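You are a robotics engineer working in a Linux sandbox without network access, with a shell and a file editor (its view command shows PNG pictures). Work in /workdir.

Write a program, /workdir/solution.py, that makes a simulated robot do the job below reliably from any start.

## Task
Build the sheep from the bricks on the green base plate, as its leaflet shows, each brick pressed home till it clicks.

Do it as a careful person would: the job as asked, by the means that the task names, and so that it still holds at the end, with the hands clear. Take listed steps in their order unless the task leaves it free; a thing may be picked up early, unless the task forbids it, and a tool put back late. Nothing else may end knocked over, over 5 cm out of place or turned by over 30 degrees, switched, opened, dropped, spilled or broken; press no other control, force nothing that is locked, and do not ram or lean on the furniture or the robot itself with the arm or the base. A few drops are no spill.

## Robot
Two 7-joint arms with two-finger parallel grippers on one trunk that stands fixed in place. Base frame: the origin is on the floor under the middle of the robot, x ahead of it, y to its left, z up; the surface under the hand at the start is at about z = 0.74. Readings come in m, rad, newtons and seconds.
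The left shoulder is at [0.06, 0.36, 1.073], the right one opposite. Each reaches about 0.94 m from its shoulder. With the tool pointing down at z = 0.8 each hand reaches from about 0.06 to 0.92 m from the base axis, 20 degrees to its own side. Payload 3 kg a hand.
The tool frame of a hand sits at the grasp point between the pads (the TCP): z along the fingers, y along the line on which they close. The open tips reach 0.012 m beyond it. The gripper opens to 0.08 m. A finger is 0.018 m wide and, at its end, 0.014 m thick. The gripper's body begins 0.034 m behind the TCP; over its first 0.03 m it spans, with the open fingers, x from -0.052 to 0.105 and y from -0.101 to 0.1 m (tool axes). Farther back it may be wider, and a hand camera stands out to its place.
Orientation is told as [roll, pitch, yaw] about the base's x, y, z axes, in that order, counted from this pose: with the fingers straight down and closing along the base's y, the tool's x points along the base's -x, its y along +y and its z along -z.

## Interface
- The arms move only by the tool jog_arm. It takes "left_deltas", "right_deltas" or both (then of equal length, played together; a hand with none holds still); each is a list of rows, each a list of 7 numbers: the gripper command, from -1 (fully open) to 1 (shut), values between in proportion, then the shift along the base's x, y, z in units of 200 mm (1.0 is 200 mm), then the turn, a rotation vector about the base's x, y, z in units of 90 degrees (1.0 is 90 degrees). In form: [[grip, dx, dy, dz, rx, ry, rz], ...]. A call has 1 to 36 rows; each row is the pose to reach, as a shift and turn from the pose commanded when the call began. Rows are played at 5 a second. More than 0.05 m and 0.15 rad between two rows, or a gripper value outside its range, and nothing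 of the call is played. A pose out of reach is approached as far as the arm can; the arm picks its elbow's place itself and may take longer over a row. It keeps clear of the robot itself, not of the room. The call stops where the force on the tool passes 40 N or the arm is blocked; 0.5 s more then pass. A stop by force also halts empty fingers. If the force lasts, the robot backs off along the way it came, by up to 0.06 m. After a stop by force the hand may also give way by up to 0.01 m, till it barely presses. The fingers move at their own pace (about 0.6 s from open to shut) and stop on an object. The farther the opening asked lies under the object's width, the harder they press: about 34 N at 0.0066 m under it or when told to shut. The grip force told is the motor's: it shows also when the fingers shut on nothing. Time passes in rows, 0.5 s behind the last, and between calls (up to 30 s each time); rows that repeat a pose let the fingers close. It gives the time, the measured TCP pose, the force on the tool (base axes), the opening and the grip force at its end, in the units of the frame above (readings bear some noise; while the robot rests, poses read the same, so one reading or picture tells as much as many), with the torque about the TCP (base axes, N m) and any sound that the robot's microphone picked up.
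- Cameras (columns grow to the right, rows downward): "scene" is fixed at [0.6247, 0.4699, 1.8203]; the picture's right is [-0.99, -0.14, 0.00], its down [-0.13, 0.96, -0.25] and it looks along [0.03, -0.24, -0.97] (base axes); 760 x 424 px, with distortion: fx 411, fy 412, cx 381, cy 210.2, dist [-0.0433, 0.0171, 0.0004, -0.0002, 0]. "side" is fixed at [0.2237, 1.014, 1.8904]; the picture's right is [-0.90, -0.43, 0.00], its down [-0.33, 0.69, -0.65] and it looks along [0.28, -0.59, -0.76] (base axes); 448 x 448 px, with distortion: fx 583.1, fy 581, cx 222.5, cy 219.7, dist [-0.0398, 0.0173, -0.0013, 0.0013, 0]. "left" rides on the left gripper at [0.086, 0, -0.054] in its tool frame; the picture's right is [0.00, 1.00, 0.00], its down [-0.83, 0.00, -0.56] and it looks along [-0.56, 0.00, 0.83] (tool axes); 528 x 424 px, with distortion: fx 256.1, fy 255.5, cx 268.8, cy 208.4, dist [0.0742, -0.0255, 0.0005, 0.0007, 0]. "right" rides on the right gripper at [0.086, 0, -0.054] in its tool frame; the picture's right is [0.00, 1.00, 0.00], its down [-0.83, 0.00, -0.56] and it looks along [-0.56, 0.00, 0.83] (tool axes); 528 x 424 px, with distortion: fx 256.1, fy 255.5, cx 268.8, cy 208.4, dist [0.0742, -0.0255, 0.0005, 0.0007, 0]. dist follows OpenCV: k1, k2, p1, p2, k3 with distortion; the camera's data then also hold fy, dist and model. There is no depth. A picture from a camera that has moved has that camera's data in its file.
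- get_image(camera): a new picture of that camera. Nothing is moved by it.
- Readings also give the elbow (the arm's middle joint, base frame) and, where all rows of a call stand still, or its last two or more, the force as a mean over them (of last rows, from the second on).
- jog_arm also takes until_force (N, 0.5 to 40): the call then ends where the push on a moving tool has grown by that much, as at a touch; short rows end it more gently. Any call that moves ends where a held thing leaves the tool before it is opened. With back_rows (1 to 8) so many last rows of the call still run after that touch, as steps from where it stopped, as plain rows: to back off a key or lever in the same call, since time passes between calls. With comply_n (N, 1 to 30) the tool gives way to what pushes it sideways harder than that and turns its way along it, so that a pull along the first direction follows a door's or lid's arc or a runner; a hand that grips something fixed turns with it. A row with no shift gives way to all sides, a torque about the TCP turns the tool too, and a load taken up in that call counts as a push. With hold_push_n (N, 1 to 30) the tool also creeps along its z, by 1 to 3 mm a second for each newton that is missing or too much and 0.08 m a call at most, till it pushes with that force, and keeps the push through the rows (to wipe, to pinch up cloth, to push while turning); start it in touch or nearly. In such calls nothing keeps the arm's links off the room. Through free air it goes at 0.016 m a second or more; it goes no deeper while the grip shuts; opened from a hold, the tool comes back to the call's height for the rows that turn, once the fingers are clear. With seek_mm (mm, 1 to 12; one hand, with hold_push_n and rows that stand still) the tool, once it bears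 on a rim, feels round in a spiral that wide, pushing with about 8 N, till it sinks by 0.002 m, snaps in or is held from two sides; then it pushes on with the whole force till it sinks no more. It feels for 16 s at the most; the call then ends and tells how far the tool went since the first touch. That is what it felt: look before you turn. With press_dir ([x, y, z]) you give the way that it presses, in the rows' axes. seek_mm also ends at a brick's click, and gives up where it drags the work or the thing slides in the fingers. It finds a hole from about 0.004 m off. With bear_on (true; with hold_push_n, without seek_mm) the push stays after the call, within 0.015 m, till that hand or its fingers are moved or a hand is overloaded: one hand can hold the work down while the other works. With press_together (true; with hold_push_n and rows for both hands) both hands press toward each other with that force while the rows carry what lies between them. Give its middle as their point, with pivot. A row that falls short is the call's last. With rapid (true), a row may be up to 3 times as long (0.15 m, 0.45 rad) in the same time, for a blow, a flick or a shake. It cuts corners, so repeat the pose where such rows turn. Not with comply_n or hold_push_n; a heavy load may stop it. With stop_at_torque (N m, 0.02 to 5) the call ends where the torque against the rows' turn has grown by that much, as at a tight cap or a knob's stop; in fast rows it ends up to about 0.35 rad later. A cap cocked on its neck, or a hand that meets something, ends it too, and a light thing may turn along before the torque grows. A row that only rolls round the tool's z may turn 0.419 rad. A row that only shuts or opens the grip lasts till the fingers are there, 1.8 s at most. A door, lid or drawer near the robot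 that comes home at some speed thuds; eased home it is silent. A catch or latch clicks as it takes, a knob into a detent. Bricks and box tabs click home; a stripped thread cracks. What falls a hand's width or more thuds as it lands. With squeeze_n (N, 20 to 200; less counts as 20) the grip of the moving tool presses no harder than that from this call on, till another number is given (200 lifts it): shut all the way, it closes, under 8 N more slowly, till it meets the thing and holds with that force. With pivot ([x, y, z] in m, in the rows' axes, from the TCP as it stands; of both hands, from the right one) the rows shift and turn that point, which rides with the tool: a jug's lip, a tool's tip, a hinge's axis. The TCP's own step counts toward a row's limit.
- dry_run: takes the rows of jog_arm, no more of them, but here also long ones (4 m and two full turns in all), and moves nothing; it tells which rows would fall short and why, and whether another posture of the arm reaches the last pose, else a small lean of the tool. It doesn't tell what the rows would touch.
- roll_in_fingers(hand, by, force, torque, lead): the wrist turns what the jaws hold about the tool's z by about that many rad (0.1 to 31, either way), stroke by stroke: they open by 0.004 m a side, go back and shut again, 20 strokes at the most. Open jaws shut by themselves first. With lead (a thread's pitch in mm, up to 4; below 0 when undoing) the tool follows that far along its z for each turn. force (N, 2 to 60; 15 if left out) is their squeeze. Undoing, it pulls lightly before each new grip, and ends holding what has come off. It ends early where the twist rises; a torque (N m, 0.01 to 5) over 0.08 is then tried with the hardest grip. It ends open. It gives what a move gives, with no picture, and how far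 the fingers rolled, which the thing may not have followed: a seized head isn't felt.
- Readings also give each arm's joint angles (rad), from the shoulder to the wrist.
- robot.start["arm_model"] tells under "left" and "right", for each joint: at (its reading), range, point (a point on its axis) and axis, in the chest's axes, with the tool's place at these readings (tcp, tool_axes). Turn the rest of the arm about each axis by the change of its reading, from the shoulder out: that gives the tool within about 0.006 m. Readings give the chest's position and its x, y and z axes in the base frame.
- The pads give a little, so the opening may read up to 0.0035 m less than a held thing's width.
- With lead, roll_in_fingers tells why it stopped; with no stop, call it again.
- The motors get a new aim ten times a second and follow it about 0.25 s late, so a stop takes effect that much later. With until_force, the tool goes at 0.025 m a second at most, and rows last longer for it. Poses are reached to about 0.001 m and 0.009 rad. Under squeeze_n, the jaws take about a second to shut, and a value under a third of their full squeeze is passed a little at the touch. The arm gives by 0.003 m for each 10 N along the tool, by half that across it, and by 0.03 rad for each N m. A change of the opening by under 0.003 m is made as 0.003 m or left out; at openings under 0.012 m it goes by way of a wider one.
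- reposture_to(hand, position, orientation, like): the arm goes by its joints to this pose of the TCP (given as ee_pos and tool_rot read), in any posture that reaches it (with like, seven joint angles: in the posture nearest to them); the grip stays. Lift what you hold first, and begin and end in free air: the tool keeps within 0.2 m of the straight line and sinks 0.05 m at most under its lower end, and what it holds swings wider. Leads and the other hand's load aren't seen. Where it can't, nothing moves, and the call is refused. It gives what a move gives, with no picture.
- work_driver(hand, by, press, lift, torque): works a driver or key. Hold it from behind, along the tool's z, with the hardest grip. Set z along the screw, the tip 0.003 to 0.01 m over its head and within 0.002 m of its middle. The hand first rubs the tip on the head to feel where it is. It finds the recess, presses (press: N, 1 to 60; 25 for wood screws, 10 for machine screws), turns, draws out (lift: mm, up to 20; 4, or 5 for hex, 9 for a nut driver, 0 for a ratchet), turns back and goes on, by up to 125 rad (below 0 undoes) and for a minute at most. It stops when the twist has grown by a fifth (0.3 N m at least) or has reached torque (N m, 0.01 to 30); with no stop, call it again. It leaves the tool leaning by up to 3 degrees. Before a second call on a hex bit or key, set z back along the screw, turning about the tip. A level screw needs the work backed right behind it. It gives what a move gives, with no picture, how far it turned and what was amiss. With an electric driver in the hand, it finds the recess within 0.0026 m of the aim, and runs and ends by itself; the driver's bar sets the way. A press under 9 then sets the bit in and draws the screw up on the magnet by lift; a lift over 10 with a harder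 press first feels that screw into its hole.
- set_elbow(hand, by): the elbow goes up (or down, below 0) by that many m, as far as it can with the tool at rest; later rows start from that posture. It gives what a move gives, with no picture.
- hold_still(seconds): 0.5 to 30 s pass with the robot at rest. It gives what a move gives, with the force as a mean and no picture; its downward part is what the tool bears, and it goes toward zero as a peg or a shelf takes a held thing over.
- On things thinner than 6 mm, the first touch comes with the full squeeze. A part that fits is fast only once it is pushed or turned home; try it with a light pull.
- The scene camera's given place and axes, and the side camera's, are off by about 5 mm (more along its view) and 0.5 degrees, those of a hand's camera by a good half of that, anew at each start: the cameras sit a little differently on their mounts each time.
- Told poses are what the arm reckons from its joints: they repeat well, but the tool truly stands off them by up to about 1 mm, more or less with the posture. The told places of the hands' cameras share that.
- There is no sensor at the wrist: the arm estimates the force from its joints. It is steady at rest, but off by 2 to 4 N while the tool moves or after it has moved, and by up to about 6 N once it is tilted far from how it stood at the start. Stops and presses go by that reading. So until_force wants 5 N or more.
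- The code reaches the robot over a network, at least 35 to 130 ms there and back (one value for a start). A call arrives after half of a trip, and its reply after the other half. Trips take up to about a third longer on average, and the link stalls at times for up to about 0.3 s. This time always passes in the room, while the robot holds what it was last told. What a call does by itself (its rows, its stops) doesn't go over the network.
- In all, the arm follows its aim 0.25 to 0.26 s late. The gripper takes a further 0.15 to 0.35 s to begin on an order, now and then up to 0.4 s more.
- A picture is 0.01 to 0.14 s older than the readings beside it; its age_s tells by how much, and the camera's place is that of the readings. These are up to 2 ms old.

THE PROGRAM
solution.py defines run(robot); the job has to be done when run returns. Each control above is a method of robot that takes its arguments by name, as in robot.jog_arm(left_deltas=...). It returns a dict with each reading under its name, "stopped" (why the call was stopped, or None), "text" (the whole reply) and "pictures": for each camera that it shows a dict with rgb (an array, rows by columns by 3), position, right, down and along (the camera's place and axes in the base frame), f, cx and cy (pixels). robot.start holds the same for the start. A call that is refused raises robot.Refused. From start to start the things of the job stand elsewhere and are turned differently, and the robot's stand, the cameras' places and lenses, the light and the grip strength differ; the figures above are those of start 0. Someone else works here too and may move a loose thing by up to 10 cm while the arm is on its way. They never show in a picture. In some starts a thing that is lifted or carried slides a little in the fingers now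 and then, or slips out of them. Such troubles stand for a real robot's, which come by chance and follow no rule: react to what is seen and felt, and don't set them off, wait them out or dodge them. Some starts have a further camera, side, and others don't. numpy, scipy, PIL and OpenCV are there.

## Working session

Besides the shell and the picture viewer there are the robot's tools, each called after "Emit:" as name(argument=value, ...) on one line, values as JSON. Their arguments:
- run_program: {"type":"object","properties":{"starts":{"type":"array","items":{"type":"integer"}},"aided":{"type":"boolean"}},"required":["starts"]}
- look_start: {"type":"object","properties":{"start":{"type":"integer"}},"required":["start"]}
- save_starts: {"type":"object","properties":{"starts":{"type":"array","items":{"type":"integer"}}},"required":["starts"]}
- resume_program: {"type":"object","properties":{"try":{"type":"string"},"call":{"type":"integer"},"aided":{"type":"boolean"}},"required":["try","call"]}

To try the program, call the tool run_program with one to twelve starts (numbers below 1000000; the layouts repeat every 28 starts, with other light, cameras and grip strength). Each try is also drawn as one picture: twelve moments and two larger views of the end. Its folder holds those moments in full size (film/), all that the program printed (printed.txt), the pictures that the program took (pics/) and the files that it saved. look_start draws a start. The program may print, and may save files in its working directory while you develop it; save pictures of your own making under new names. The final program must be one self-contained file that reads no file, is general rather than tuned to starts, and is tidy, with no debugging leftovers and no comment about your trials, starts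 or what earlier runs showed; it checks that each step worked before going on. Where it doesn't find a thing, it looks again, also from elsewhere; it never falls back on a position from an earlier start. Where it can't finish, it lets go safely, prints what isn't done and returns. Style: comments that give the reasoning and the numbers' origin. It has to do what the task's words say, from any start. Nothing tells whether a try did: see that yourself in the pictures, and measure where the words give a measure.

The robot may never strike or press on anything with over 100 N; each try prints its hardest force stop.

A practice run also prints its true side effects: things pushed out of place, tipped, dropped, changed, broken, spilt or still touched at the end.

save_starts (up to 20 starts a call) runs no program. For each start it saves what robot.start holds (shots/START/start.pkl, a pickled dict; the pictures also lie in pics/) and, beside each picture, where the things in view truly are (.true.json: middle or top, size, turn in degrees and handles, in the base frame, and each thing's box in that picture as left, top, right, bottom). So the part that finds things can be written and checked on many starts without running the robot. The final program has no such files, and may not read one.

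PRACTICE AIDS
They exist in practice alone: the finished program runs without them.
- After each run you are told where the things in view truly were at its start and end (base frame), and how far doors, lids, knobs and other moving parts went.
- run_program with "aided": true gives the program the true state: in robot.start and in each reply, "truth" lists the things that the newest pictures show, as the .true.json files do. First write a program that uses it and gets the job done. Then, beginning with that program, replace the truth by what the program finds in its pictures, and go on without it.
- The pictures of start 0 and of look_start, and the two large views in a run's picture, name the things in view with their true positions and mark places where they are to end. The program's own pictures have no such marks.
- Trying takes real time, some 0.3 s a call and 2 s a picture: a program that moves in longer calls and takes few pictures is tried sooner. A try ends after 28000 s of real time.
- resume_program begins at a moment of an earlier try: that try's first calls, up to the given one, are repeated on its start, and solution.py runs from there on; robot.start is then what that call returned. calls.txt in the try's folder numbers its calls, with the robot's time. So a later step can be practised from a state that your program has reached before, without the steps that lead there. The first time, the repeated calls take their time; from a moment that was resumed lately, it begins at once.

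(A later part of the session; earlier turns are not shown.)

Emit:
run_program(starts=[209,210,211,213,214,215,216,217,219,221,224,240], aided=false)

```text
start 209: the program ran to its end; ended at 667 s after 456 calls; force stops 0; side effects: none; picture: runs/041_start209/film.png
truly, at the start (base frame, m): green base plate middle [0.614, 0.33, 0.745], turned -2.0 degrees; black two-by-two brick middle [0.622, 0.57, 0.752], turned -91.0 degrees; black two-by-two brick middle [0.58, 0.241, 0.752], turned 108.0 degrees; white two-by-six building plate middle [0.58, 0.102, 0.745], turned -98.0 degrees; white two-by-four brick middle [0.371, 0.597, 0.752], turned 25.0 degrees; white two-by-four brick middle [0.782, 0.531, 0.752], turned 31.0 degrees; white two-by-four brick middle [0.632, -0.07, 0.752], turned 161.0 degrees; white two-by-two sloped brick middle [0.587, 0.645, 0.752], turned -72.0 degrees; white two-by-two brick middle [0.691, 0.181, 0.752], turned 70.0 degrees; white two-by-four building plate middle [0.567, 0.5, 0.745], turned 22.0 degrees; red two-by-two building plate middle [0.661, 0.121, 0.745], turned 97.0 degrees; black two-by-three brick middle [0.411, 0.148, 0.752], turned -158.0 degrees; black one-by-four building plate middle [0.417, 0.479, 0.745], turned 138.0 degrees; black two-by-two sloped brick middle [0.676, 0.043, 0.752], turned 32.0 degrees; white one-by-two brick middle [0.677, 0.416, 0.752], turned 69.0 degrees; yellow round brick middle [0.435, 0.246, 0.752], turned 12.0 degrees
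truly, at the end (base frame, m): green base plate middle [0.614, 0.333, 0.745], turned -2.0 degrees; black two-by-two brick middle [0.646, 0.332, 0.758], turned -92.0 degrees; black two-by-two brick middle [0.582, 0.334, 0.758], turned 178.0 degrees; white two-by-six building plate middle [0.614, 0.333, 0.771], turned -2.0 degrees; white two-by-four brick middle [0.582, 0.334, 0.784], turned -2.0 degrees; white two-by-four brick middle [0.614, 0.333, 0.803], turned -2.0 degrees; white two-by-four brick middle [0.646, 0.332, 0.784], turned 178.0 degrees; white two-by-two sloped brick middle [0.566, 0.334, 0.803], turned 178.0 degrees; white two-by-two brick middle [0.662, 0.332, 0.803], turned 88.0 degrees; white two-by-four building plate middle [0.614, 0.333, 0.816], turned -2.0 degrees; red two-by-two building plate middle [0.662, 0.332, 0.816], turned 89.0 degrees; black two-by-three brick middle [0.67, 0.331, 0.829], turned 178.0 degrees; black one-by-four building plate middle [0.654, 0.332, 0.841], turned 88.0 degrees; black two-by-two sloped brick middle [0.678, 0.331, 0.848], turned -2.0 degrees; white one-by-two brick middle [0.654, 0.332, 0.854], turned 88.0 degrees; yellow round brick middle [0.549, 0.303, 0.758], turned 88.0 degrees
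Starting afresh: the black 2x2 brick isn't where it was.
Trying again: the white 1x2 brick has missed its studs.
The sheep is built.

start 210: the program ran to its end; ended at 821 s after 503 calls; force stops 0; side effects: none; picture: runs/041_start210/film.png
truly, at the start (base frame, m): green base plate middle [0.521, 0.252, 0.745], turned 104.0 degrees; black two-by-two brick middle [0.812, 0.517, 0.752], turned 112.0 degrees; black two-by-two brick middle [0.719, 0.245, 0.752], turned 40.0 degrees; white two-by-six building plate middle [0.722, 0.141, 0.745], turned -140.0 degrees; white two-by-four brick middle [0.715, 0.352, 0.752], turned 175.0 degrees; white two-by-four brick middle [0.762, 0.627, 0.752], turned -140.0 degrees; white two-by-four brick middle [0.792, 0.279, 0.752], turned -2.0 degrees; white two-by-two sloped brick middle [0.874, 0.134, 0.752], turned 86.0 degrees; white two-by-two brick middle [0.653, 0.013, 0.752], turned 10.0 degrees; white two-by-four building plate middle [0.792, 0.423, 0.745], turned 117.0 degrees; red two-by-two building plate middle [0.532, 0.117, 0.745], turned 106.0 degrees; black two-by-three brick middle [0.793, -0.032, 0.752], turned 110.0 degrees; black one-by-four building plate middle [0.69, 0.437, 0.745], turned 120.0 degrees; black two-by-two sloped brick middle [0.569, -0.04, 0.752], turned -166.0 degrees; white one-by-two brick middle [0.62, 0.454, 0.752], turned -180.0 degrees; yellow round brick middle [0.66, 0.244, 0.752], turned -168.0 degrees
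truly, at the end (base frame, m): green base plate middle [0.52, 0.251, 0.745], turned 104.0 degrees; black two-by-two brick middle [0.512, 0.282, 0.758], turned 104.0 degrees; black two-by-two brick middle [0.528, 0.22, 0.758], turned 14.0 degrees; white two-by-six building plate middle [0.52, 0.251, 0.771], turned -76.0 degrees; white two-by-four brick middle [0.528, 0.22, 0.784], turned 104.0 degrees; white two-by-four brick middle [0.52, 0.251, 0.803], turned 104.0 degrees; white two-by-four brick middle [0.512, 0.282, 0.784], turned -76.0 degrees; white two-by-two sloped brick middle [0.531, 0.205, 0.803], turned -76.0 degrees; white two-by-two brick middle [0.508, 0.298, 0.803], turned 14.0 degrees; white two-by-four building plate middle [0.52, 0.251, 0.816], turned 104.0 degrees; red two-by-two building plate middle [0.508, 0.298, 0.816], turned -166.0 degrees; black two-by-three brick middle [0.506, 0.305, 0.829], turned -76.0 degrees; black one-by-four building plate middle [0.51, 0.29, 0.841], turned -166.0 degrees; black two-by-two sloped brick middle [0.504, 0.313, 0.848], turned 104.0 degrees; white one-by-two brick middle [0.51, 0.29, 0.854], turned -166.0 degrees; yellow round brick middle [0.566, 0.197, 0.758], turned 104.0 degrees
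Starting afresh: the white 2x4 plate wasn't gripped.
The sheep is built.

start 211: the program ran to its end; ended at 651 s after 457 calls; force stops 0; side effects: none; picture: runs/041_start211/film.png
truly, at the start (base frame, m): green base plate middle [0.582, 0.243, 0.745], turned 90.0 degrees; black two-by-two brick middle [0.576, 0.474, 0.752], turned 158.0 degrees; black two-by-two brick middle [0.501, 0.276, 0.752], turned -159.0 degrees; white two-by-six building plate middle [0.714, 0.379, 0.745], turned 102.0 degrees; white two-by-four brick middle [0.499, 0.442, 0.752], turned -119.0 degrees; white two-by-four brick middle [0.497, 0.528, 0.752], turned 164.0 degrees; white two-by-four brick middle [0.613, 0.088, 0.752], turned -163.0 degrees; white two-by-two sloped brick middle [0.479, 0.346, 0.752], turned -60.0 degrees; white two-by-two brick middle [0.502, -0.082, 0.752], turned 100.0 degrees; white two-by-four building plate middle [0.653, 0.628, 0.745], turned 45.0 degrees; red two-by-two building plate middle [0.661, 0.008, 0.745], turned 17.0 degrees; black two-by-three brick middle [0.749, 0.189, 0.752], turned 6.0 degrees; black one-by-four building plate middle [0.658, 0.496, 0.745], turned -68.0 degrees; black two-by-two sloped brick middle [0.53, 0.109, 0.752], turned -169.0 degrees; white one-by-two brick middle [0.69, 0.202, 0.752], turned 137.0 degrees; yellow round brick middle [0.451, 0.201, 0.752], turned -50.0 degrees
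truly, at the end (base frame, m): green base plate middle [0.59, 0.302, 0.745], turned 90.0 degrees; black two-by-two brick middle [0.59, 0.27, 0.758], turned -180.0 degrees; black two-by-two brick middle [0.59, 0.334, 0.758], turned -90.0 degrees; white two-by-six building plate middle [0.59, 0.302, 0.771], turned 90.0 degrees; white two-by-four brick middle [0.59, 0.334, 0.784], turned -90.0 degrees; white two-by-four brick middle [0.59, 0.302, 0.803], turned 90.0 degrees; white two-by-four brick middle [0.59, 0.27, 0.784], turned -90.0 degrees; white two-by-two sloped brick middle [0.59, 0.35, 0.803], turned 90.0 degrees; white two-by-two brick middle [0.59, 0.254, 0.803], turned -180.0 degrees; white two-by-four building plate middle [0.59, 0.302, 0.816], turned 90.0 degrees; red two-by-two building plate middle [0.59, 0.254, 0.816], turned 0.0 degrees; black two-by-three brick middle [0.59, 0.246, 0.829], turned 90.0 degrees; black one-by-four building plate middle [0.59, 0.262, 0.841], turned -180.0 degrees; black two-by-two sloped brick middle [0.59, 0.238, 0.848], turned -90.0 degrees; white one-by-two brick middle [0.59, 0.262, 0.855], turned -180.0 degrees; yellow round brick middle [0.558, 0.366, 0.758], turned 0.0 degrees
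Starting afresh: the base plate isn't where it was.
Trying again: the black 2x2 brick has missed its studs.
Trying again: the black 2x2 brick has missed its studs.
The sheep is built.

start 213: the program ran to its end; ended at 852 s after 561 calls; force stops 0; side effects: none; picture: runs/041_start213/film.png
truly, at the start (base frame, m): green base plate middle [0.517, 0.158, 0.745], turned 177.0 degrees; black two-by-two brick middle [0.609, 0.56, 0.752], turned 20.0 degrees; black two-by-two brick middle [0.831, -0.041, 0.752], turned 111.0 degrees; white two-by-six building plate middle [0.805, 0.069, 0.745], turned -168.0 degrees; white two-by-four brick middle [0.551, 0.391, 0.752], turned -176.0 degrees; white two-by-four brick middle [0.652, 0.481, 0.752], turned -108.0 degrees; white two-by-four brick middle [0.537, 0.035, 0.752], turned -153.0 degrees; white two-by-two sloped brick middle [0.673, 0.332, 0.752], turned 15.0 degrees; white two-by-two brick middle [0.352, 0.044, 0.752], turned -179.0 degrees; white two-by-four building plate middle [0.45, 0.309, 0.745], turned -147.0 degrees; red two-by-two building plate middle [0.646, 0.127, 0.745], turned -78.0 degrees; black two-by-three brick middle [0.708, 0.276, 0.752], turned -162.0 degrees; black one-by-four building plate middle [0.67, 0.569, 0.745], turned -61.0 degrees; black two-by-two sloped brick middle [0.626, -0.098, 0.752], turned -22.0 degrees; white one-by-two brick middle [0.727, 0.447, 0.752], turned -53.0 degrees; yellow round brick middle [0.655, 0.004, 0.752], turned 172.0 degrees
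truly, at the end (base frame, m): green base plate middle [0.52, 0.158, 0.745], turned 178.0 degrees; black two-by-two brick middle [0.552, 0.157, 0.758], turned -2.0 degrees; black two-by-two brick middle [0.488, 0.159, 0.758], turned 179.0 degrees; white two-by-six building plate middle [0.52, 0.158, 0.771], turned 178.0 degrees; white two-by-four brick middle [0.488, 0.159, 0.784], turned 178.0 degrees; white two-by-four brick middle [0.52, 0.158, 0.803], turned 178.0 degrees; white two-by-four brick middle [0.552, 0.157, 0.784], turned 178.0 degrees; white two-by-two sloped brick middle [0.568, 0.157, 0.803], turned -2.0 degrees; white two-by-two brick middle [0.472, 0.159, 0.803], turned 178.0 degrees; white two-by-four building plate middle [0.52, 0.158, 0.816], turned 178.0 degrees; red two-by-two building plate middle [0.472, 0.16, 0.816], turned -91.0 degrees; black two-by-three brick middle [0.464, 0.16, 0.828], turned 179.0 degrees; black one-by-four building plate middle [0.479, 0.159, 0.841], turned -91.0 degrees; black two-by-two sloped brick middle [0.455, 0.16, 0.848], turned 179.0 degrees; white one-by-two brick middle [0.479, 0.159, 0.854], turned -92.0 degrees; yellow round brick middle [0.585, 0.188, 0.758], turned 178.0 degrees
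Starting afresh: the white 2x4 brick isn't where it was.
Trying again: the black slope has missed its studs.
Trying again: the black slope has missed its studs.
The sheep is built.

start 214: the program ran to its end; ended at 663 s after 436 calls; force stops 0; side effects: none; picture: runs/041_start214/film.png
truly, at the start (base frame, m): green base plate middle [0.58, 0.29, 0.745], turned -81.0 degrees; black two-by-two brick middle [0.428, 0.638, 0.752], turned 140.0 degrees; black two-by-two brick middle [0.666, 0.427, 0.752], turned -39.0 degrees; white two-by-six building plate middle [0.408, 0.048, 0.745], turned 71.0 degrees; white two-by-four brick middle [0.65, 0.61, 0.752], turned -108.0 degrees; white two-by-four brick middle [0.457, 0.412, 0.752], turned 160.0 degrees; white two-by-four brick middle [0.633, 0.114, 0.752], turned -27.0 degrees; white two-by-two sloped brick middle [0.683, 0.247, 0.752], turned -144.0 degrees; white two-by-two brick middle [0.635, -0.113, 0.752], turned -173.0 degrees; white two-by-four building plate middle [0.756, 0.301, 0.745], turned -11.0 degrees; red two-by-two building plate middle [0.786, 0.034, 0.745], turned 5.0 degrees; black two-by-three brick middle [0.408, 0.278, 0.752], turned 108.0 degrees; black one-by-four building plate middle [0.507, 0.575, 0.745], turned -163.0 degrees; black two-by-two sloped brick middle [0.72, 0.107, 0.752], turned 125.0 degrees; white one-by-two brick middle [0.752, 0.494, 0.752], turned -50.0 degrees; yellow round brick middle [0.51, 0.032, 0.752], turned -66.0 degrees
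truly, at the end (base frame, m): green base plate middle [0.579, 0.292, 0.745], turned -81.0 degrees; black two-by-two brick middle [0.584, 0.26, 0.758], turned 99.0 degrees; black two-by-two brick middle [0.574, 0.324, 0.758], turned -81.0 degrees; white two-by-six building plate middle [0.579, 0.292, 0.771], turned 99.0 degrees; white two-by-four brick middle [0.579, 0.292, 0.803], turned -81.0 degrees; white two-by-four brick middle [0.584, 0.26, 0.784], turned 99.0 degrees; white two-by-four brick middle [0.574, 0.324, 0.784], turned -81.0 degrees; white two-by-two sloped brick middle [0.571, 0.339, 0.803], turned 99.0 degrees; white two-by-two brick middle [0.586, 0.245, 0.803], turned -171.0 degrees; white two-by-four building plate middle [0.579, 0.292, 0.816], turned -81.0 degrees; red two-by-two building plate middle [0.586, 0.245, 0.816], turned -81.0 degrees; black two-by-three brick middle [0.587, 0.237, 0.829], turned 99.0 degrees; black one-by-four building plate middle [0.585, 0.252, 0.841], turned -171.0 degrees; black two-by-two sloped brick middle [0.589, 0.229, 0.848], turned -81.0 degrees; white one-by-two brick middle [0.585, 0.252, 0.854], turned 9.0 degrees; yellow round brick middle [0.537, 0.35, 0.758], turned 9.0 degrees
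Starting afresh: the white 2x4 brick isn't where it was.
The sheep is built.

start 215: the program ran to its end; ended at 826 s after 521 calls; force stops 0; side effects: none; picture: runs/041_start215/film.png
truly, at the start (base frame, m): green base plate middle [0.682, 0.277, 0.745], turned -3.0 degrees; black two-by-two brick middle [0.818, 0.644, 0.752], turned 61.0 degrees; black two-by-two brick middle [0.589, 0.414, 0.752], turned 135.0 degrees; white two-by-six building plate middle [0.739, 0.003, 0.745], turned 120.0 degrees; white two-by-four brick middle [0.562, 0.559, 0.752], turned -63.0 degrees; white two-by-four brick middle [0.744, 0.687, 0.752], turned 53.0 degrees; white two-by-four brick middle [0.544, 0.15, 0.752], turned -180.0 degrees; white two-by-two sloped brick middle [0.552, 0.318, 0.752], turned 68.0 degrees; white two-by-two brick middle [0.741, 0.168, 0.752], turned 148.0 degrees; white two-by-four building plate middle [0.737, 0.523, 0.745], turned -172.0 degrees; red two-by-two building plate middle [0.847, -0.077, 0.745], turned 172.0 degrees; black two-by-three brick middle [0.809, 0.303, 0.752], turned -169.0 degrees; black one-by-four building plate middle [0.709, 0.405, 0.745], turned 27.0 degrees; black two-by-two sloped brick middle [0.839, 0.009, 0.752], turned -65.0 degrees; white one-by-two brick middle [0.493, 0.336, 0.752], turned 110.0 degrees; yellow round brick middle [0.514, 0.238, 0.752], turned 87.0 degrees
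truly, at the end (base frame, m): green base plate middle [0.677, 0.282, 0.745], turned -3.0 degrees; black two-by-two brick middle [0.709, 0.281, 0.758], turned -3.0 degrees; black two-by-two brick middle [0.645, 0.284, 0.758], turned 87.0 degrees; white two-by-six building plate middle [0.677, 0.282, 0.771], turned 177.0 degrees; white two-by-four brick middle [0.677, 0.282, 0.803], turned -3.0 degrees; white two-by-four brick middle [0.709, 0.281, 0.784], turned -3.0 degrees; white two-by-four brick middle [0.645, 0.284, 0.784], turned 177.0 degrees; white two-by-two sloped brick middle [0.629, 0.284, 0.803], turned 177.0 degrees; white two-by-two brick middle [0.725, 0.28, 0.803], turned 177.0 degrees; white two-by-four building plate middle [0.677, 0.282, 0.816], turned 177.0 degrees; red two-by-two building plate middle [0.725, 0.28, 0.816], turned 177.0 degrees; black two-by-three brick middle [0.732, 0.28, 0.829], turned 177.0 degrees; black one-by-four building plate middle [0.716, 0.28, 0.841], turned 87.0 degrees; black two-by-two sloped brick middle [0.74, 0.279, 0.848], turned -3.0 degrees; white one-by-two brick middle [0.716, 0.28, 0.854], turned 87.0 degrees; yellow round brick middle [0.611, 0.253, 0.758], turned 87.0 degrees
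The sheep is built.

start 216: the program ran to its end; ended at 715 s after 454 calls; force stops 0; side effects: none; picture: runs/041_start216/film.png
truly, at the start (base frame, m): green base plate middle [0.564, 0.218, 0.745], turned -12.0 degrees; black two-by-two brick middle [0.693, 0.255, 0.752], turned 81.0 degrees; black two-by-two brick middle [0.716, -0.07, 0.752], turned 94.0 degrees; white two-by-six building plate middle [0.624, 0.046, 0.745], turned 111.0 degrees; white two-by-four brick middle [0.789, 0.329, 0.752], turned 159.0 degrees; white two-by-four brick middle [0.631, 0.489, 0.752], turned 10.0 degrees; white two-by-four brick middle [0.799, 0.134, 0.752], turned -96.0 degrees; white two-by-two sloped brick middle [0.652, 0.425, 0.752], turned -119.0 degrees; white two-by-two brick middle [0.709, 0.038, 0.752], turned 161.0 degrees; white two-by-four building plate middle [0.465, 0.585, 0.745], turned 3.0 degrees; red two-by-two building plate middle [0.779, 0.221, 0.745], turned 159.0 degrees; black two-by-three brick middle [0.577, 0.336, 0.752], turned 83.0 degrees; black one-by-four building plate middle [0.873, 0.53, 0.745], turned -62.0 degrees; black two-by-two sloped brick middle [0.809, -0.134, 0.752], turned -20.0 degrees; white one-by-two brick middle [0.721, 0.338, 0.752], turned -91.0 degrees; yellow round brick middle [0.461, -0.025, 0.752], turned 97.0 degrees
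truly, at the end (base frame, m): green base plate middle [0.565, 0.219, 0.745], turned -12.0 degrees; black two-by-two brick middle [0.596, 0.212, 0.758], turned 78.0 degrees; black two-by-two brick middle [0.534, 0.226, 0.758], turned 78.0 degrees; white two-by-six building plate middle [0.565, 0.219, 0.771], turned 168.0 degrees; white two-by-four brick middle [0.534, 0.226, 0.784], turned 168.0 degrees; white two-by-four brick middle [0.565, 0.219, 0.803], turned -12.0 degrees; white two-by-four brick middle [0.596, 0.212, 0.784], turned -12.0 degrees; white two-by-two sloped brick middle [0.612, 0.209, 0.803], turned -12.0 degrees; white two-by-two brick middle [0.518, 0.229, 0.803], turned 168.0 degrees; white two-by-four building plate middle [0.565, 0.219, 0.816], turned -12.0 degrees; red two-by-two building plate middle [0.518, 0.229, 0.816], turned 168.0 degrees; black two-by-three brick middle [0.51, 0.231, 0.828], turned -12.0 degrees; black one-by-four building plate middle [0.526, 0.227, 0.841], turned -102.0 degrees; black two-by-two sloped brick middle [0.502, 0.232, 0.848], turned 168.0 degrees; white one-by-two brick middle [0.526, 0.227, 0.854], turned -102.0 degrees; yellow round brick middle [0.634, 0.237, 0.758], turned 168.0 degrees
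The sheep is built.

start 217: the program ran to its end; ended at 755 s after 501 calls; force stops 0; side effects: none; picture: runs/041_start217/film.png
truly, at the start (base frame, m): green base plate middle [0.636, 0.251, 0.745], turned 86.0 degrees; black two-by-two brick middle [0.647, 0.461, 0.752], turned 93.0 degrees; black two-by-two brick middle [0.518, 0.246, 0.752], turned -112.0 degrees; white two-by-six building plate middle [0.799, 0.1, 0.745], turned 143.0 degrees; white two-by-four brick middle [0.386, 0.603, 0.752], turned -138.0 degrees; white two-by-four brick middle [0.798, 0.529, 0.752], turned 63.0 degrees; white two-by-four brick middle [0.658, 0.08, 0.752], turned -147.0 degrees; white two-by-two sloped brick middle [0.672, 0.592, 0.752], turned 171.0 degrees; white two-by-two brick middle [0.531, 0.116, 0.752], turned 148.0 degrees; white two-by-four building plate middle [0.534, 0.386, 0.745], turned -117.0 degrees; red two-by-two building plate middle [0.797, -0.014, 0.745], turned -47.0 degrees; black two-by-three brick middle [0.76, 0.276, 0.752], turned -84.0 degrees; black one-by-four building plate middle [0.543, 0.628, 0.745], turned 11.0 degrees; black two-by-two sloped brick middle [0.457, 0.229, 0.752], turned 92.0 degrees; white one-by-two brick middle [0.622, 0.405, 0.752], turned 82.0 degrees; yellow round brick middle [0.642, -0.051, 0.752], turned -145.0 degrees
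truly, at the end (base frame, m): green base plate middle [0.637, 0.253, 0.745], turned 87.0 degrees; black two-by-two brick middle [0.635, 0.222, 0.758], turned 87.0 degrees; black two-by-two brick middle [0.638, 0.285, 0.758], turned -93.0 degrees; white two-by-six building plate middle [0.636, 0.253, 0.771], turned 87.0 degrees; white two-by-four brick middle [0.635, 0.222, 0.784], turned 87.0 degrees; white two-by-four brick middle [0.636, 0.253, 0.803], turned 87.0 degrees; white two-by-four brick middle [0.638, 0.285, 0.784], turned -93.0 degrees; white two-by-two sloped brick middle [0.639, 0.301, 0.803], turned 87.0 degrees; white two-by-two brick middle [0.634, 0.206, 0.803], turned 177.0 degrees; white two-by-four building plate middle [0.636, 0.254, 0.816], turned -93.0 degrees; red two-by-two building plate middle [0.634, 0.206, 0.816], turned -93.0 degrees; black two-by-three brick middle [0.633, 0.198, 0.829], turned 87.0 degrees; black one-by-four building plate middle [0.634, 0.214, 0.841], turned -3.0 degrees; black two-by-two sloped brick middle [0.633, 0.19, 0.848], turned -93.0 degrees; white one-by-two brick middle [0.634, 0.214, 0.854], turned -3.0 degrees; yellow round brick middle [0.608, 0.319, 0.758], turned -93.0 degrees
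Starting afresh: the red 2x2 plate isn't where it was.
Trying again: the black 2x3 brick has missed its studs.
The sheep is built.

start 219: the program ran to its end; ended at 844 s after 556 calls; force stops 0; side effects: none; picture: runs/041_start219/film.png
truly, at the start (base frame, m): green base plate middle [0.688, 0.248, 0.745], turned 81.0 degrees; black two-by-two brick middle [0.823, 0.348, 0.752], turned 174.0 degrees; black two-by-two brick middle [0.721, -0.149, 0.752], turned -103.0 degrees; white two-by-six building plate middle [0.518, 0.119, 0.745], turned -102.0 degrees; white two-by-four brick middle [0.417, 0.31, 0.752], turned -57.0 degrees; white two-by-four brick middle [0.662, 0.443, 0.752], turned -28.0 degrees; white two-by-four brick middle [0.562, 0.232, 0.752], turned -123.0 degrees; white two-by-two sloped brick middle [0.676, 0.602, 0.752], turned 129.0 degrees; white two-by-two brick middle [0.591, -0.18, 0.752], turned 19.0 degrees; white two-by-four building plate middle [0.806, 0.223, 0.745], turned 123.0 degrees; red two-by-two building plate middle [0.771, 0.039, 0.745], turned -168.0 degrees; black two-by-three brick middle [0.417, 0.063, 0.752], turned -128.0 degrees; black one-by-four building plate middle [0.499, 0.354, 0.745], turned 94.0 degrees; black two-by-two sloped brick middle [0.626, 0.126, 0.752], turned 171.0 degrees; white one-by-two brick middle [0.742, 0.427, 0.752], turned -58.0 degrees; yellow round brick middle [0.682, 0.092, 0.752], turned -142.0 degrees
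truly, at the end (base frame, m): green base plate middle [0.688, 0.251, 0.745], turned 82.0 degrees; black two-by-two brick middle [0.693, 0.283, 0.758], turned 82.0 degrees; black two-by-two brick middle [0.684, 0.22, 0.758], turned -98.0 degrees; white two-by-six building plate middle [0.688, 0.251, 0.771], turned -98.0 degrees; white two-by-four brick middle [0.688, 0.251, 0.803], turned -98.0 degrees; white two-by-four brick middle [0.684, 0.22, 0.784], turned -98.0 degrees; white two-by-four brick middle [0.693, 0.283, 0.784], turned -98.0 degrees; white two-by-two sloped brick middle [0.695, 0.299, 0.803], turned 82.0 degrees; white two-by-two brick middle [0.681, 0.204, 0.803], turned 82.0 degrees; white two-by-four building plate middle [0.688, 0.251, 0.816], turned 82.0 degrees; red two-by-two building plate middle [0.681, 0.204, 0.816], turned 172.0 degrees; black two-by-three brick middle [0.68, 0.196, 0.829], turned -98.0 degrees; black one-by-four building plate middle [0.682, 0.212, 0.841], turned -9.0 degrees; black two-by-two sloped brick middle [0.679, 0.188, 0.848], turned -98.0 degrees; white one-by-two brick middle [0.682, 0.212, 0.854], turned -9.0 degrees; yellow round brick middle [0.666, 0.319, 0.758], turned 172.0 degrees
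Starting afresh: the black 2x2 brick has slipped out of the fingers.
Starting afresh: the white 2x4 brick doesn't sit right in the fingers.
Starting afresh: the black 2x3 brick has slipped out of the fingers.
The sheep is built.

start 221: the program ran to its end; ended at 740 s after 464 calls; force stops 0; side effects: none; picture: runs/041_start221/film.png
truly, at the start (base frame, m): green base plate middle [0.614, 0.359, 0.745], turned 98.0 degrees; black two-by-two brick middle [0.801, 0.464, 0.752], turned -82.0 degrees; black two-by-two brick middle [0.641, 0.491, 0.752], turned -10.0 degrees; white two-by-six building plate middle [0.446, 0.142, 0.745], turned 137.0 degrees; white two-by-four brick middle [0.705, 0.57, 0.752], turned 153.0 degrees; white two-by-four brick middle [0.9, 0.597, 0.752], turned 46.0 degrees; white two-by-four brick middle [0.43, 0.29, 0.752], turned -166.0 degrees; white two-by-two sloped brick middle [0.861, 0.713, 0.752], turned 57.0 degrees; white two-by-two brick middle [0.707, 0.118, 0.752], turned 15.0 degrees; white two-by-four building plate middle [0.484, 0.498, 0.745], turned -113.0 degrees; red two-by-two building plate middle [0.785, 0.021, 0.745], turned 27.0 degrees; black two-by-three brick middle [0.607, 0.177, 0.752], turned 138.0 degrees; black one-by-four building plate middle [0.403, 0.555, 0.745], turned 24.0 degrees; black two-by-two sloped brick middle [0.537, 0.16, 0.752], turned 158.0 degrees; white one-by-two brick middle [0.587, 0.487, 0.752], turned 64.0 degrees; yellow round brick middle [0.628, 0.025, 0.752], turned 110.0 degrees
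truly, at the end (base frame, m): green base plate middle [0.614, 0.358, 0.745], turned 99.0 degrees; black two-by-two brick middle [0.618, 0.327, 0.758], turned -171.0 degrees; black two-by-two brick middle [0.609, 0.39, 0.758], turned -81.0 degrees; white two-by-six building plate middle [0.614, 0.358, 0.771], turned 99.0 degrees; white two-by-four brick middle [0.618, 0.327, 0.784], turned 99.0 degrees; white two-by-four brick middle [0.614, 0.358, 0.803], turned 99.0 degrees; white two-by-four brick middle [0.609, 0.39, 0.784], turned -81.0 degrees; white two-by-two sloped brick middle [0.606, 0.406, 0.803], turned 99.0 degrees; white two-by-two brick middle [0.621, 0.311, 0.803], turned 99.0 degrees; white two-by-four building plate middle [0.614, 0.358, 0.816], turned -81.0 degrees; red two-by-two building plate middle [0.621, 0.311, 0.816], turned 99.0 degrees; black two-by-three brick middle [0.622, 0.303, 0.829], turned 99.0 degrees; black one-by-four building plate middle [0.62, 0.319, 0.841], turned 9.0 degrees; black two-by-two sloped brick middle [0.623, 0.295, 0.848], turned -82.0 degrees; white one-by-two brick middle [0.619, 0.319, 0.854], turned 9.0 degrees; yellow round brick middle [0.572, 0.417, 0.758], turned -172.0 degrees
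The sheep is built.

start 224: the program ran to its end; ended at 718 s after 481 calls; force stops 0; side effects: none; picture: runs/041_start224/film.png
truly, at the start (base frame, m): green base plate middle [0.678, 0.313, 0.745], turned 41.0 degrees; black two-by-two brick middle [0.625, 0.576, 0.752], turned 101.0 degrees; black two-by-two brick middle [0.467, -0.011, 0.752], turned 179.0 degrees; white two-by-six building plate middle [0.744, -0.069, 0.745], turned -66.0 degrees; white two-by-four brick middle [0.832, 0.516, 0.752], turned 71.0 degrees; white two-by-four brick middle [0.605, 0.495, 0.752], turned 12.0 degrees; white two-by-four brick middle [0.513, 0.304, 0.752], turned 99.0 degrees; white two-by-two sloped brick middle [0.503, 0.465, 0.752], turned 66.0 degrees; white two-by-two brick middle [0.443, 0.182, 0.752], turned 150.0 degrees; white two-by-four building plate middle [0.447, 0.384, 0.745], turned 86.0 degrees; red two-by-two building plate middle [0.562, 0.003, 0.745], turned -78.0 degrees; black two-by-three brick middle [0.525, 0.201, 0.752], turned -9.0 degrees; black one-by-four building plate middle [0.716, 0.491, 0.745], turned 132.0 degrees; black two-by-two sloped brick middle [0.511, 0.119, 0.752], turned 79.0 degrees; white one-by-two brick middle [0.402, 0.419, 0.752], turned -93.0 degrees; yellow round brick middle [0.547, -0.132, 0.752], turned -100.0 degrees
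truly, at the end (base frame, m): green base plate middle [0.678, 0.315, 0.745], turned 42.0 degrees; black two-by-two brick middle [0.701, 0.336, 0.758], turned 42.0 degrees; black two-by-two brick middle [0.654, 0.293, 0.758], turned -138.0 degrees; white two-by-six building plate middle [0.678, 0.315, 0.771], turned 42.0 degrees; white two-by-four brick middle [0.678, 0.314, 0.803], turned 42.0 degrees; white two-by-four brick middle [0.654, 0.293, 0.784], turned 42.0 degrees; white two-by-four brick middle [0.701, 0.336, 0.784], turned 43.0 degrees; white two-by-two sloped brick middle [0.713, 0.347, 0.803], turned 43.0 degrees; white two-by-two brick middle [0.642, 0.282, 0.803], turned 133.0 degrees; white two-by-four building plate middle [0.678, 0.314, 0.816], turned 43.0 degrees; red two-by-two building plate middle [0.642, 0.282, 0.816], turned -47.0 degrees; black two-by-three brick middle [0.636, 0.277, 0.829], turned 42.0 degrees; black one-by-four building plate middle [0.648, 0.287, 0.841], turned 132.0 degrees; black two-by-two sloped brick middle [0.63, 0.271, 0.848], turned -138.0 degrees; white one-by-two brick middle [0.648, 0.287, 0.854], turned -48.0 degrees; yellow round brick middle [0.703, 0.381, 0.758], turned -137.0 degrees
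Trying again: the white 2x4 brick has missed its studs.
The sheep is built.

start 240: the program ran to its end; ended at 987 s after 615 calls; force stops 0; side effects: none; picture: runs/041_start240/film.png
truly, at the start (base frame, m): green base plate middle [0.536, 0.222, 0.745], turned -112.0 degrees; black two-by-two brick middle [0.858, 0.37, 0.752], turned 87.0 degrees; black two-by-two brick middle [0.784, -0.119, 0.752], turned -173.0 degrees; white two-by-six building plate middle [0.737, 0.381, 0.745], turned -35.0 degrees; white two-by-four brick middle [0.861, 0.493, 0.752], turned -22.0 degrees; white two-by-four brick middle [0.528, 0.504, 0.752], turned 11.0 degrees; white two-by-four brick middle [0.695, -0.125, 0.752], turned 68.0 degrees; white two-by-two sloped brick middle [0.772, 0.508, 0.752], turned -75.0 degrees; white two-by-two brick middle [0.765, 0.12, 0.752], turned -115.0 degrees; white two-by-four building plate middle [0.631, 0.45, 0.745], turned 130.0 degrees; red two-by-two building plate middle [0.784, 0.189, 0.745], turned -57.0 degrees; black two-by-three brick middle [0.772, -0.039, 0.752], turned 87.0 degrees; black one-by-four building plate middle [0.542, 0.432, 0.745], turned 128.0 degrees; black two-by-two sloped brick middle [0.739, 0.048, 0.752], turned 119.0 degrees; white one-by-two brick middle [0.705, 0.636, 0.752], turned 50.0 degrees; yellow round brick middle [0.859, -0.13, 0.752], turned -169.0 degrees
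truly, at the end (base frame, m): green base plate middle [0.536, 0.223, 0.745], turned -113.0 degrees; black two-by-two brick middle [0.549, 0.252, 0.758], turned 157.0 degrees; black two-by-two brick middle [0.524, 0.193, 0.758], turned 157.0 degrees; white two-by-six building plate middle [0.536, 0.223, 0.771], turned -113.0 degrees; white two-by-four brick middle [0.536, 0.223, 0.803], turned -113.0 degrees; white two-by-four brick middle [0.548, 0.252, 0.784], turned -113.0 degrees; white two-by-four brick middle [0.524, 0.193, 0.784], turned 67.0 degrees; white two-by-two sloped brick middle [0.555, 0.267, 0.803], turned 67.0 degrees; white two-by-two brick middle [0.517, 0.179, 0.803], turned -113.0 degrees; white two-by-four building plate middle [0.536, 0.223, 0.816], turned 67.0 degrees; red two-by-two building plate middle [0.517, 0.179, 0.816], turned -23.0 degrees; black two-by-three brick middle [0.514, 0.171, 0.829], turned 67.0 degrees; black one-by-four building plate middle [0.52, 0.186, 0.841], turned 157.0 degrees; black two-by-two sloped brick middle [0.511, 0.164, 0.848], turned -113.0 degrees; white one-by-two brick middle [0.52, 0.186, 0.854], turned -23.0 degrees; yellow round brick middle [0.531, 0.294, 0.758], turned -113.0 degrees
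Starting afresh: the white 2x4 brick doesn't sit right in the fingers.
Starting afresh: the white 2x2 brick isn't where it was.
The sheep is built.
```

```bash
cd /workdir && cmp solution.py final_d.py && echo same && wc -l solution.py && ls runs | tail -14 && ls runs/041_start219 && grep -n -i -E "open\(|pickle|truth|\.json|imwrite|imread|np\.load|np\.save" solution.py | head
```

```text
same
2144 solution.py
040_start207
040_start208
041_start209
041_start210
041_start211
041_start213
041_start214
041_start215
041_start216
041_start217
041_start219
041_start221
041_start224
041_start240
calls.txt
film
film.png
pics
printed.txt
solution.py
```

```bash
cd /workdir && sed -n 1,140p solution.py
```

```text
"""Build the leaflet's sheep from loose bricks on the green base plate.

Studs take a brick only within about 0.8 mm, so all is measured from near by with the
hands' cameras, by laying models of the bricks on the edges in their pictures. After a
survey of the table, each brick in the leaflet's order is looked at from above, picked,
looked at again together with the plate, and pressed down till it clicks. Whatever goes
otherwise raises a Snag: the robot then looks at what has changed, gathers a brick that
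has fallen, and begins that step afresh.
"""

import contextlib
import functools
import itertools
import re

import cv2
import numpy as np
from scipy.spatial import ConvexHull
from scipy.spatial.transform import Rotation

# ----------------------------------------------------------------------------
# Frames (4 x 4 matrices; metres and radians throughout)
# ----------------------------------------------------------------------------


def frame(xyz=(0, 0, 0), turn=(0, 0, 0)):
    """A frame from its origin and a rotation vector."""
    t = np.eye(4)
    t[:3, :3] = cv2.Rodrigues(np.array(turn, float))[0]
    t[:3, 3] = xyz
    return t


def flat(x, y, z, yaw):
    return frame((x, y, z), (0, 0, yaw))


def inverse(t):
    r = np.eye(4)
    r[:3, :3] = t[:3, :3].T
    r[:3, 3] = -t[:3, :3].T @ t[:3, 3]
    return r


def apply(t, points):
    return np.asarray(points) @ t[:3, :3].T + t[:3, 3]


def rotvec(t):
    return Rotation.from_matrix(t[:3, :3]).as_rotvec()


def yaw_of(t):
    return np.arctan2(t[1, 0], t[0, 0])


def wrap(angle, period=2 * np.pi):
    return (angle + period / 2) % period - period / 2


def raised(t, height):
    return frame((0, 0, height)) @ t


def box(x, y, z):
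    """Corners of a box from its (low, high) extents."""
    return np.array(list(itertools.product(x, y, z)), float)


class Solid:
    """A convex body: its corners and the planes that bound it."""

    def __init__(self, corners, planes=None):
        self.corners = np.asarray(corners, float)
        if planes is None:
            planes = np.unique(ConvexHull(self.corners).equations.round(7), axis=0)
        self.planes = planes

    def moved(self, t):
        return Solid(apply(t, self.corners), self.planes @ inverse(t))

    def surface(self, spacing):
        """Points spread over its faces."""
        axes = [np.linspace(low, high, int((high - low) / spacing) + 2)
                for low, high in zip(self.corners.min(axis=0), self.corners.max(axis=0))]
        grid = np.stack(np.meshgrid(*axes), axis=-1).reshape(-1, 3)
        return np.vstack([self.corners, grid[np.abs(self.depth(grid)) < spacing / 3]])

    def lift_needed(self, points, margin):
        """How far the points must rise to pass over the body, grown by margin."""
        low, high = self.corners.min(axis=0) - margin, self.corners.max(axis=0) + margin
        points = points[(points < high).all(axis=1) & (points[:, :2] > low[:2]).all(axis=1)]
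        planes = self.planes[self.planes[:, 2] > -0.01]
        within = margin - points @ planes[:, :3].T - planes[:, 3]
        return (within / np.maximum(planes[:, 2], 1e-6)).min(axis=1).max(initial=0.0)

    def heights_at(self, x, y):
        """Where a plumb line enters the body from below, and where it leaves it."""
        planes = self.planes[np.abs(self.planes[:, 2]) > 0.01]
        z = -planes @ (x, y, 0, 1) / planes[:, 2]
        return z[planes[:, 2] < 0].max(), z[planes[:, 2] > 0].min()

    def depth(self, points):
        """How deep each point lies inside the body; below 0 outside."""
        return -(points @ self.planes[:, :3].T + self.planes[:, 3]).max(axis=-1)

    def hides(self, points, eye, margin):
        """Which points the body, grown by margin, hides from the eye."""
        out = points @ self.planes[:, :3].T + self.planes[:, 3] - margin
        rate = (eye - points) @ self.planes[:, :3].T
        cross = -out / np.where(np.abs(rate) < 1e-12, 1e-12, rate)
        enter = np.where(rate < 0, cross, 0).max(axis=1)
        leave = np.where(rate >= 0, cross, 1).min(axis=1)
        return np.maximum(enter, 0) < leave


# ----------------------------------------------------------------------------
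# The bricks
# ----------------------------------------------------------------------------

TABLE = 0.74          # the height of its top
PITCH = 0.016         # from stud to stud
LAYER = 0.0064        # a plate's height; a brick has three
PLAY = 0.00027        # a bevelled wall shows this far inside the stud grid
STUD_HEIGHT = 0.004
STUD_RADIUS = 0.0047
HOLE_RADIUS = 0.00285
SLOPE_LIP = 0.007     # the upright strip at the foot of a slope


class Model:
    """Bodies, studs and the edges a camera can see, in a frame of their own.

    Each row of edges is one sample: its point, its tangent, and 1 if the edge is
    known to be darker on its inner side, as the rim of a stud's hole is.
    """

    def __init__(self, solids, studs, edges):
        self.solids, self.studs, self.edges = solids, studs, edges
```

View /workdir/runs/041_start219/film.png

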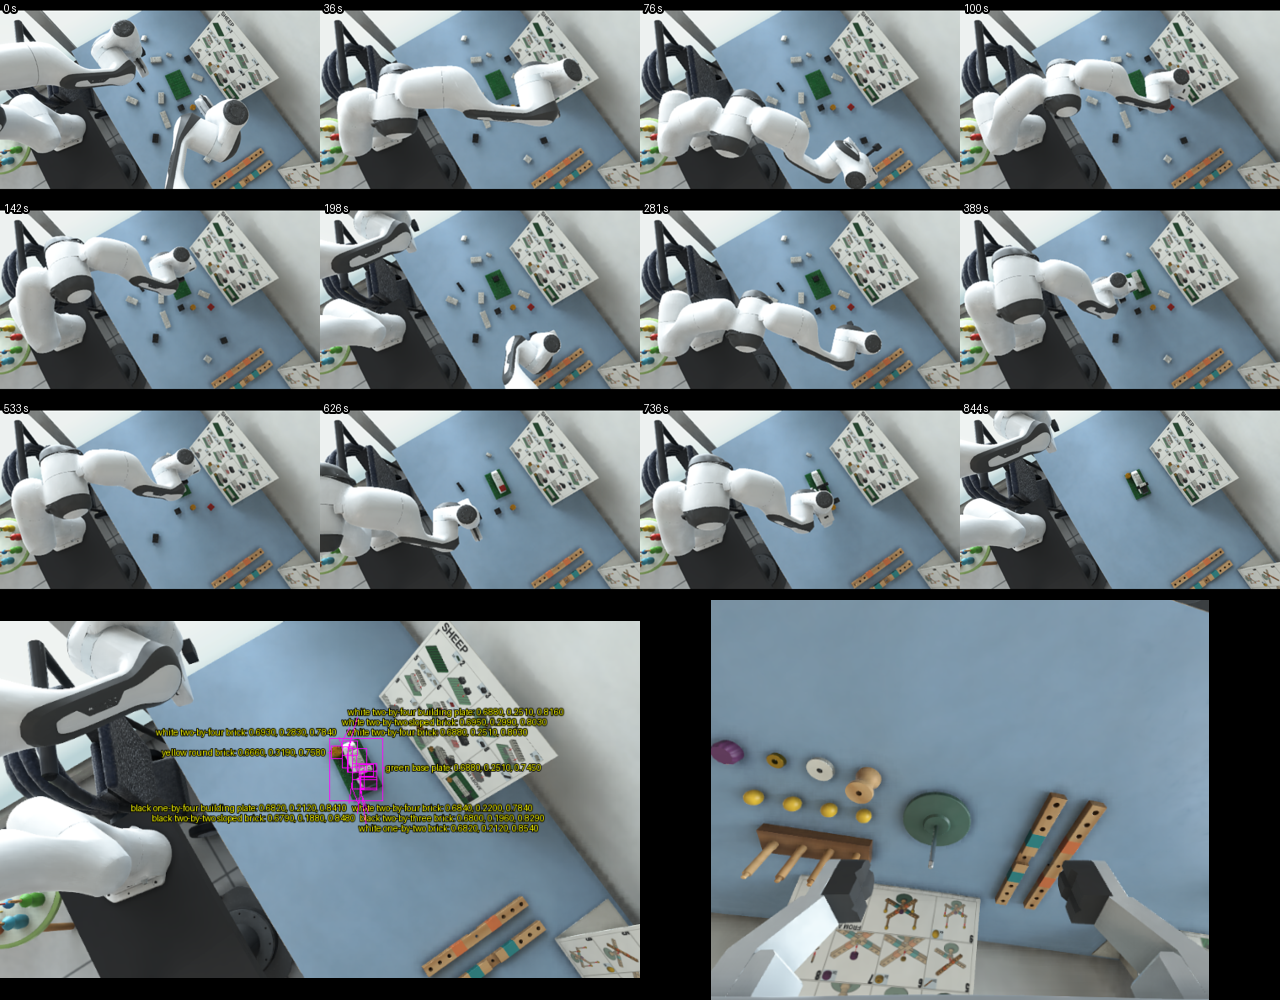

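```bash
cd /workdir && cmp runs/041_start219/solution.py solution.py && echo "tested file == current" ; cat runs/041_start219/printed.txt | head -40
```

```text
tested file == current
Starting afresh: the black 2x2 brick has slipped out of the fingers.
Starting afresh: the white 2x4 brick doesn't sit right in the fingers.
Starting afresh: the black 2x3 brick has slipped out of the fingers.
The sheep is built.
```

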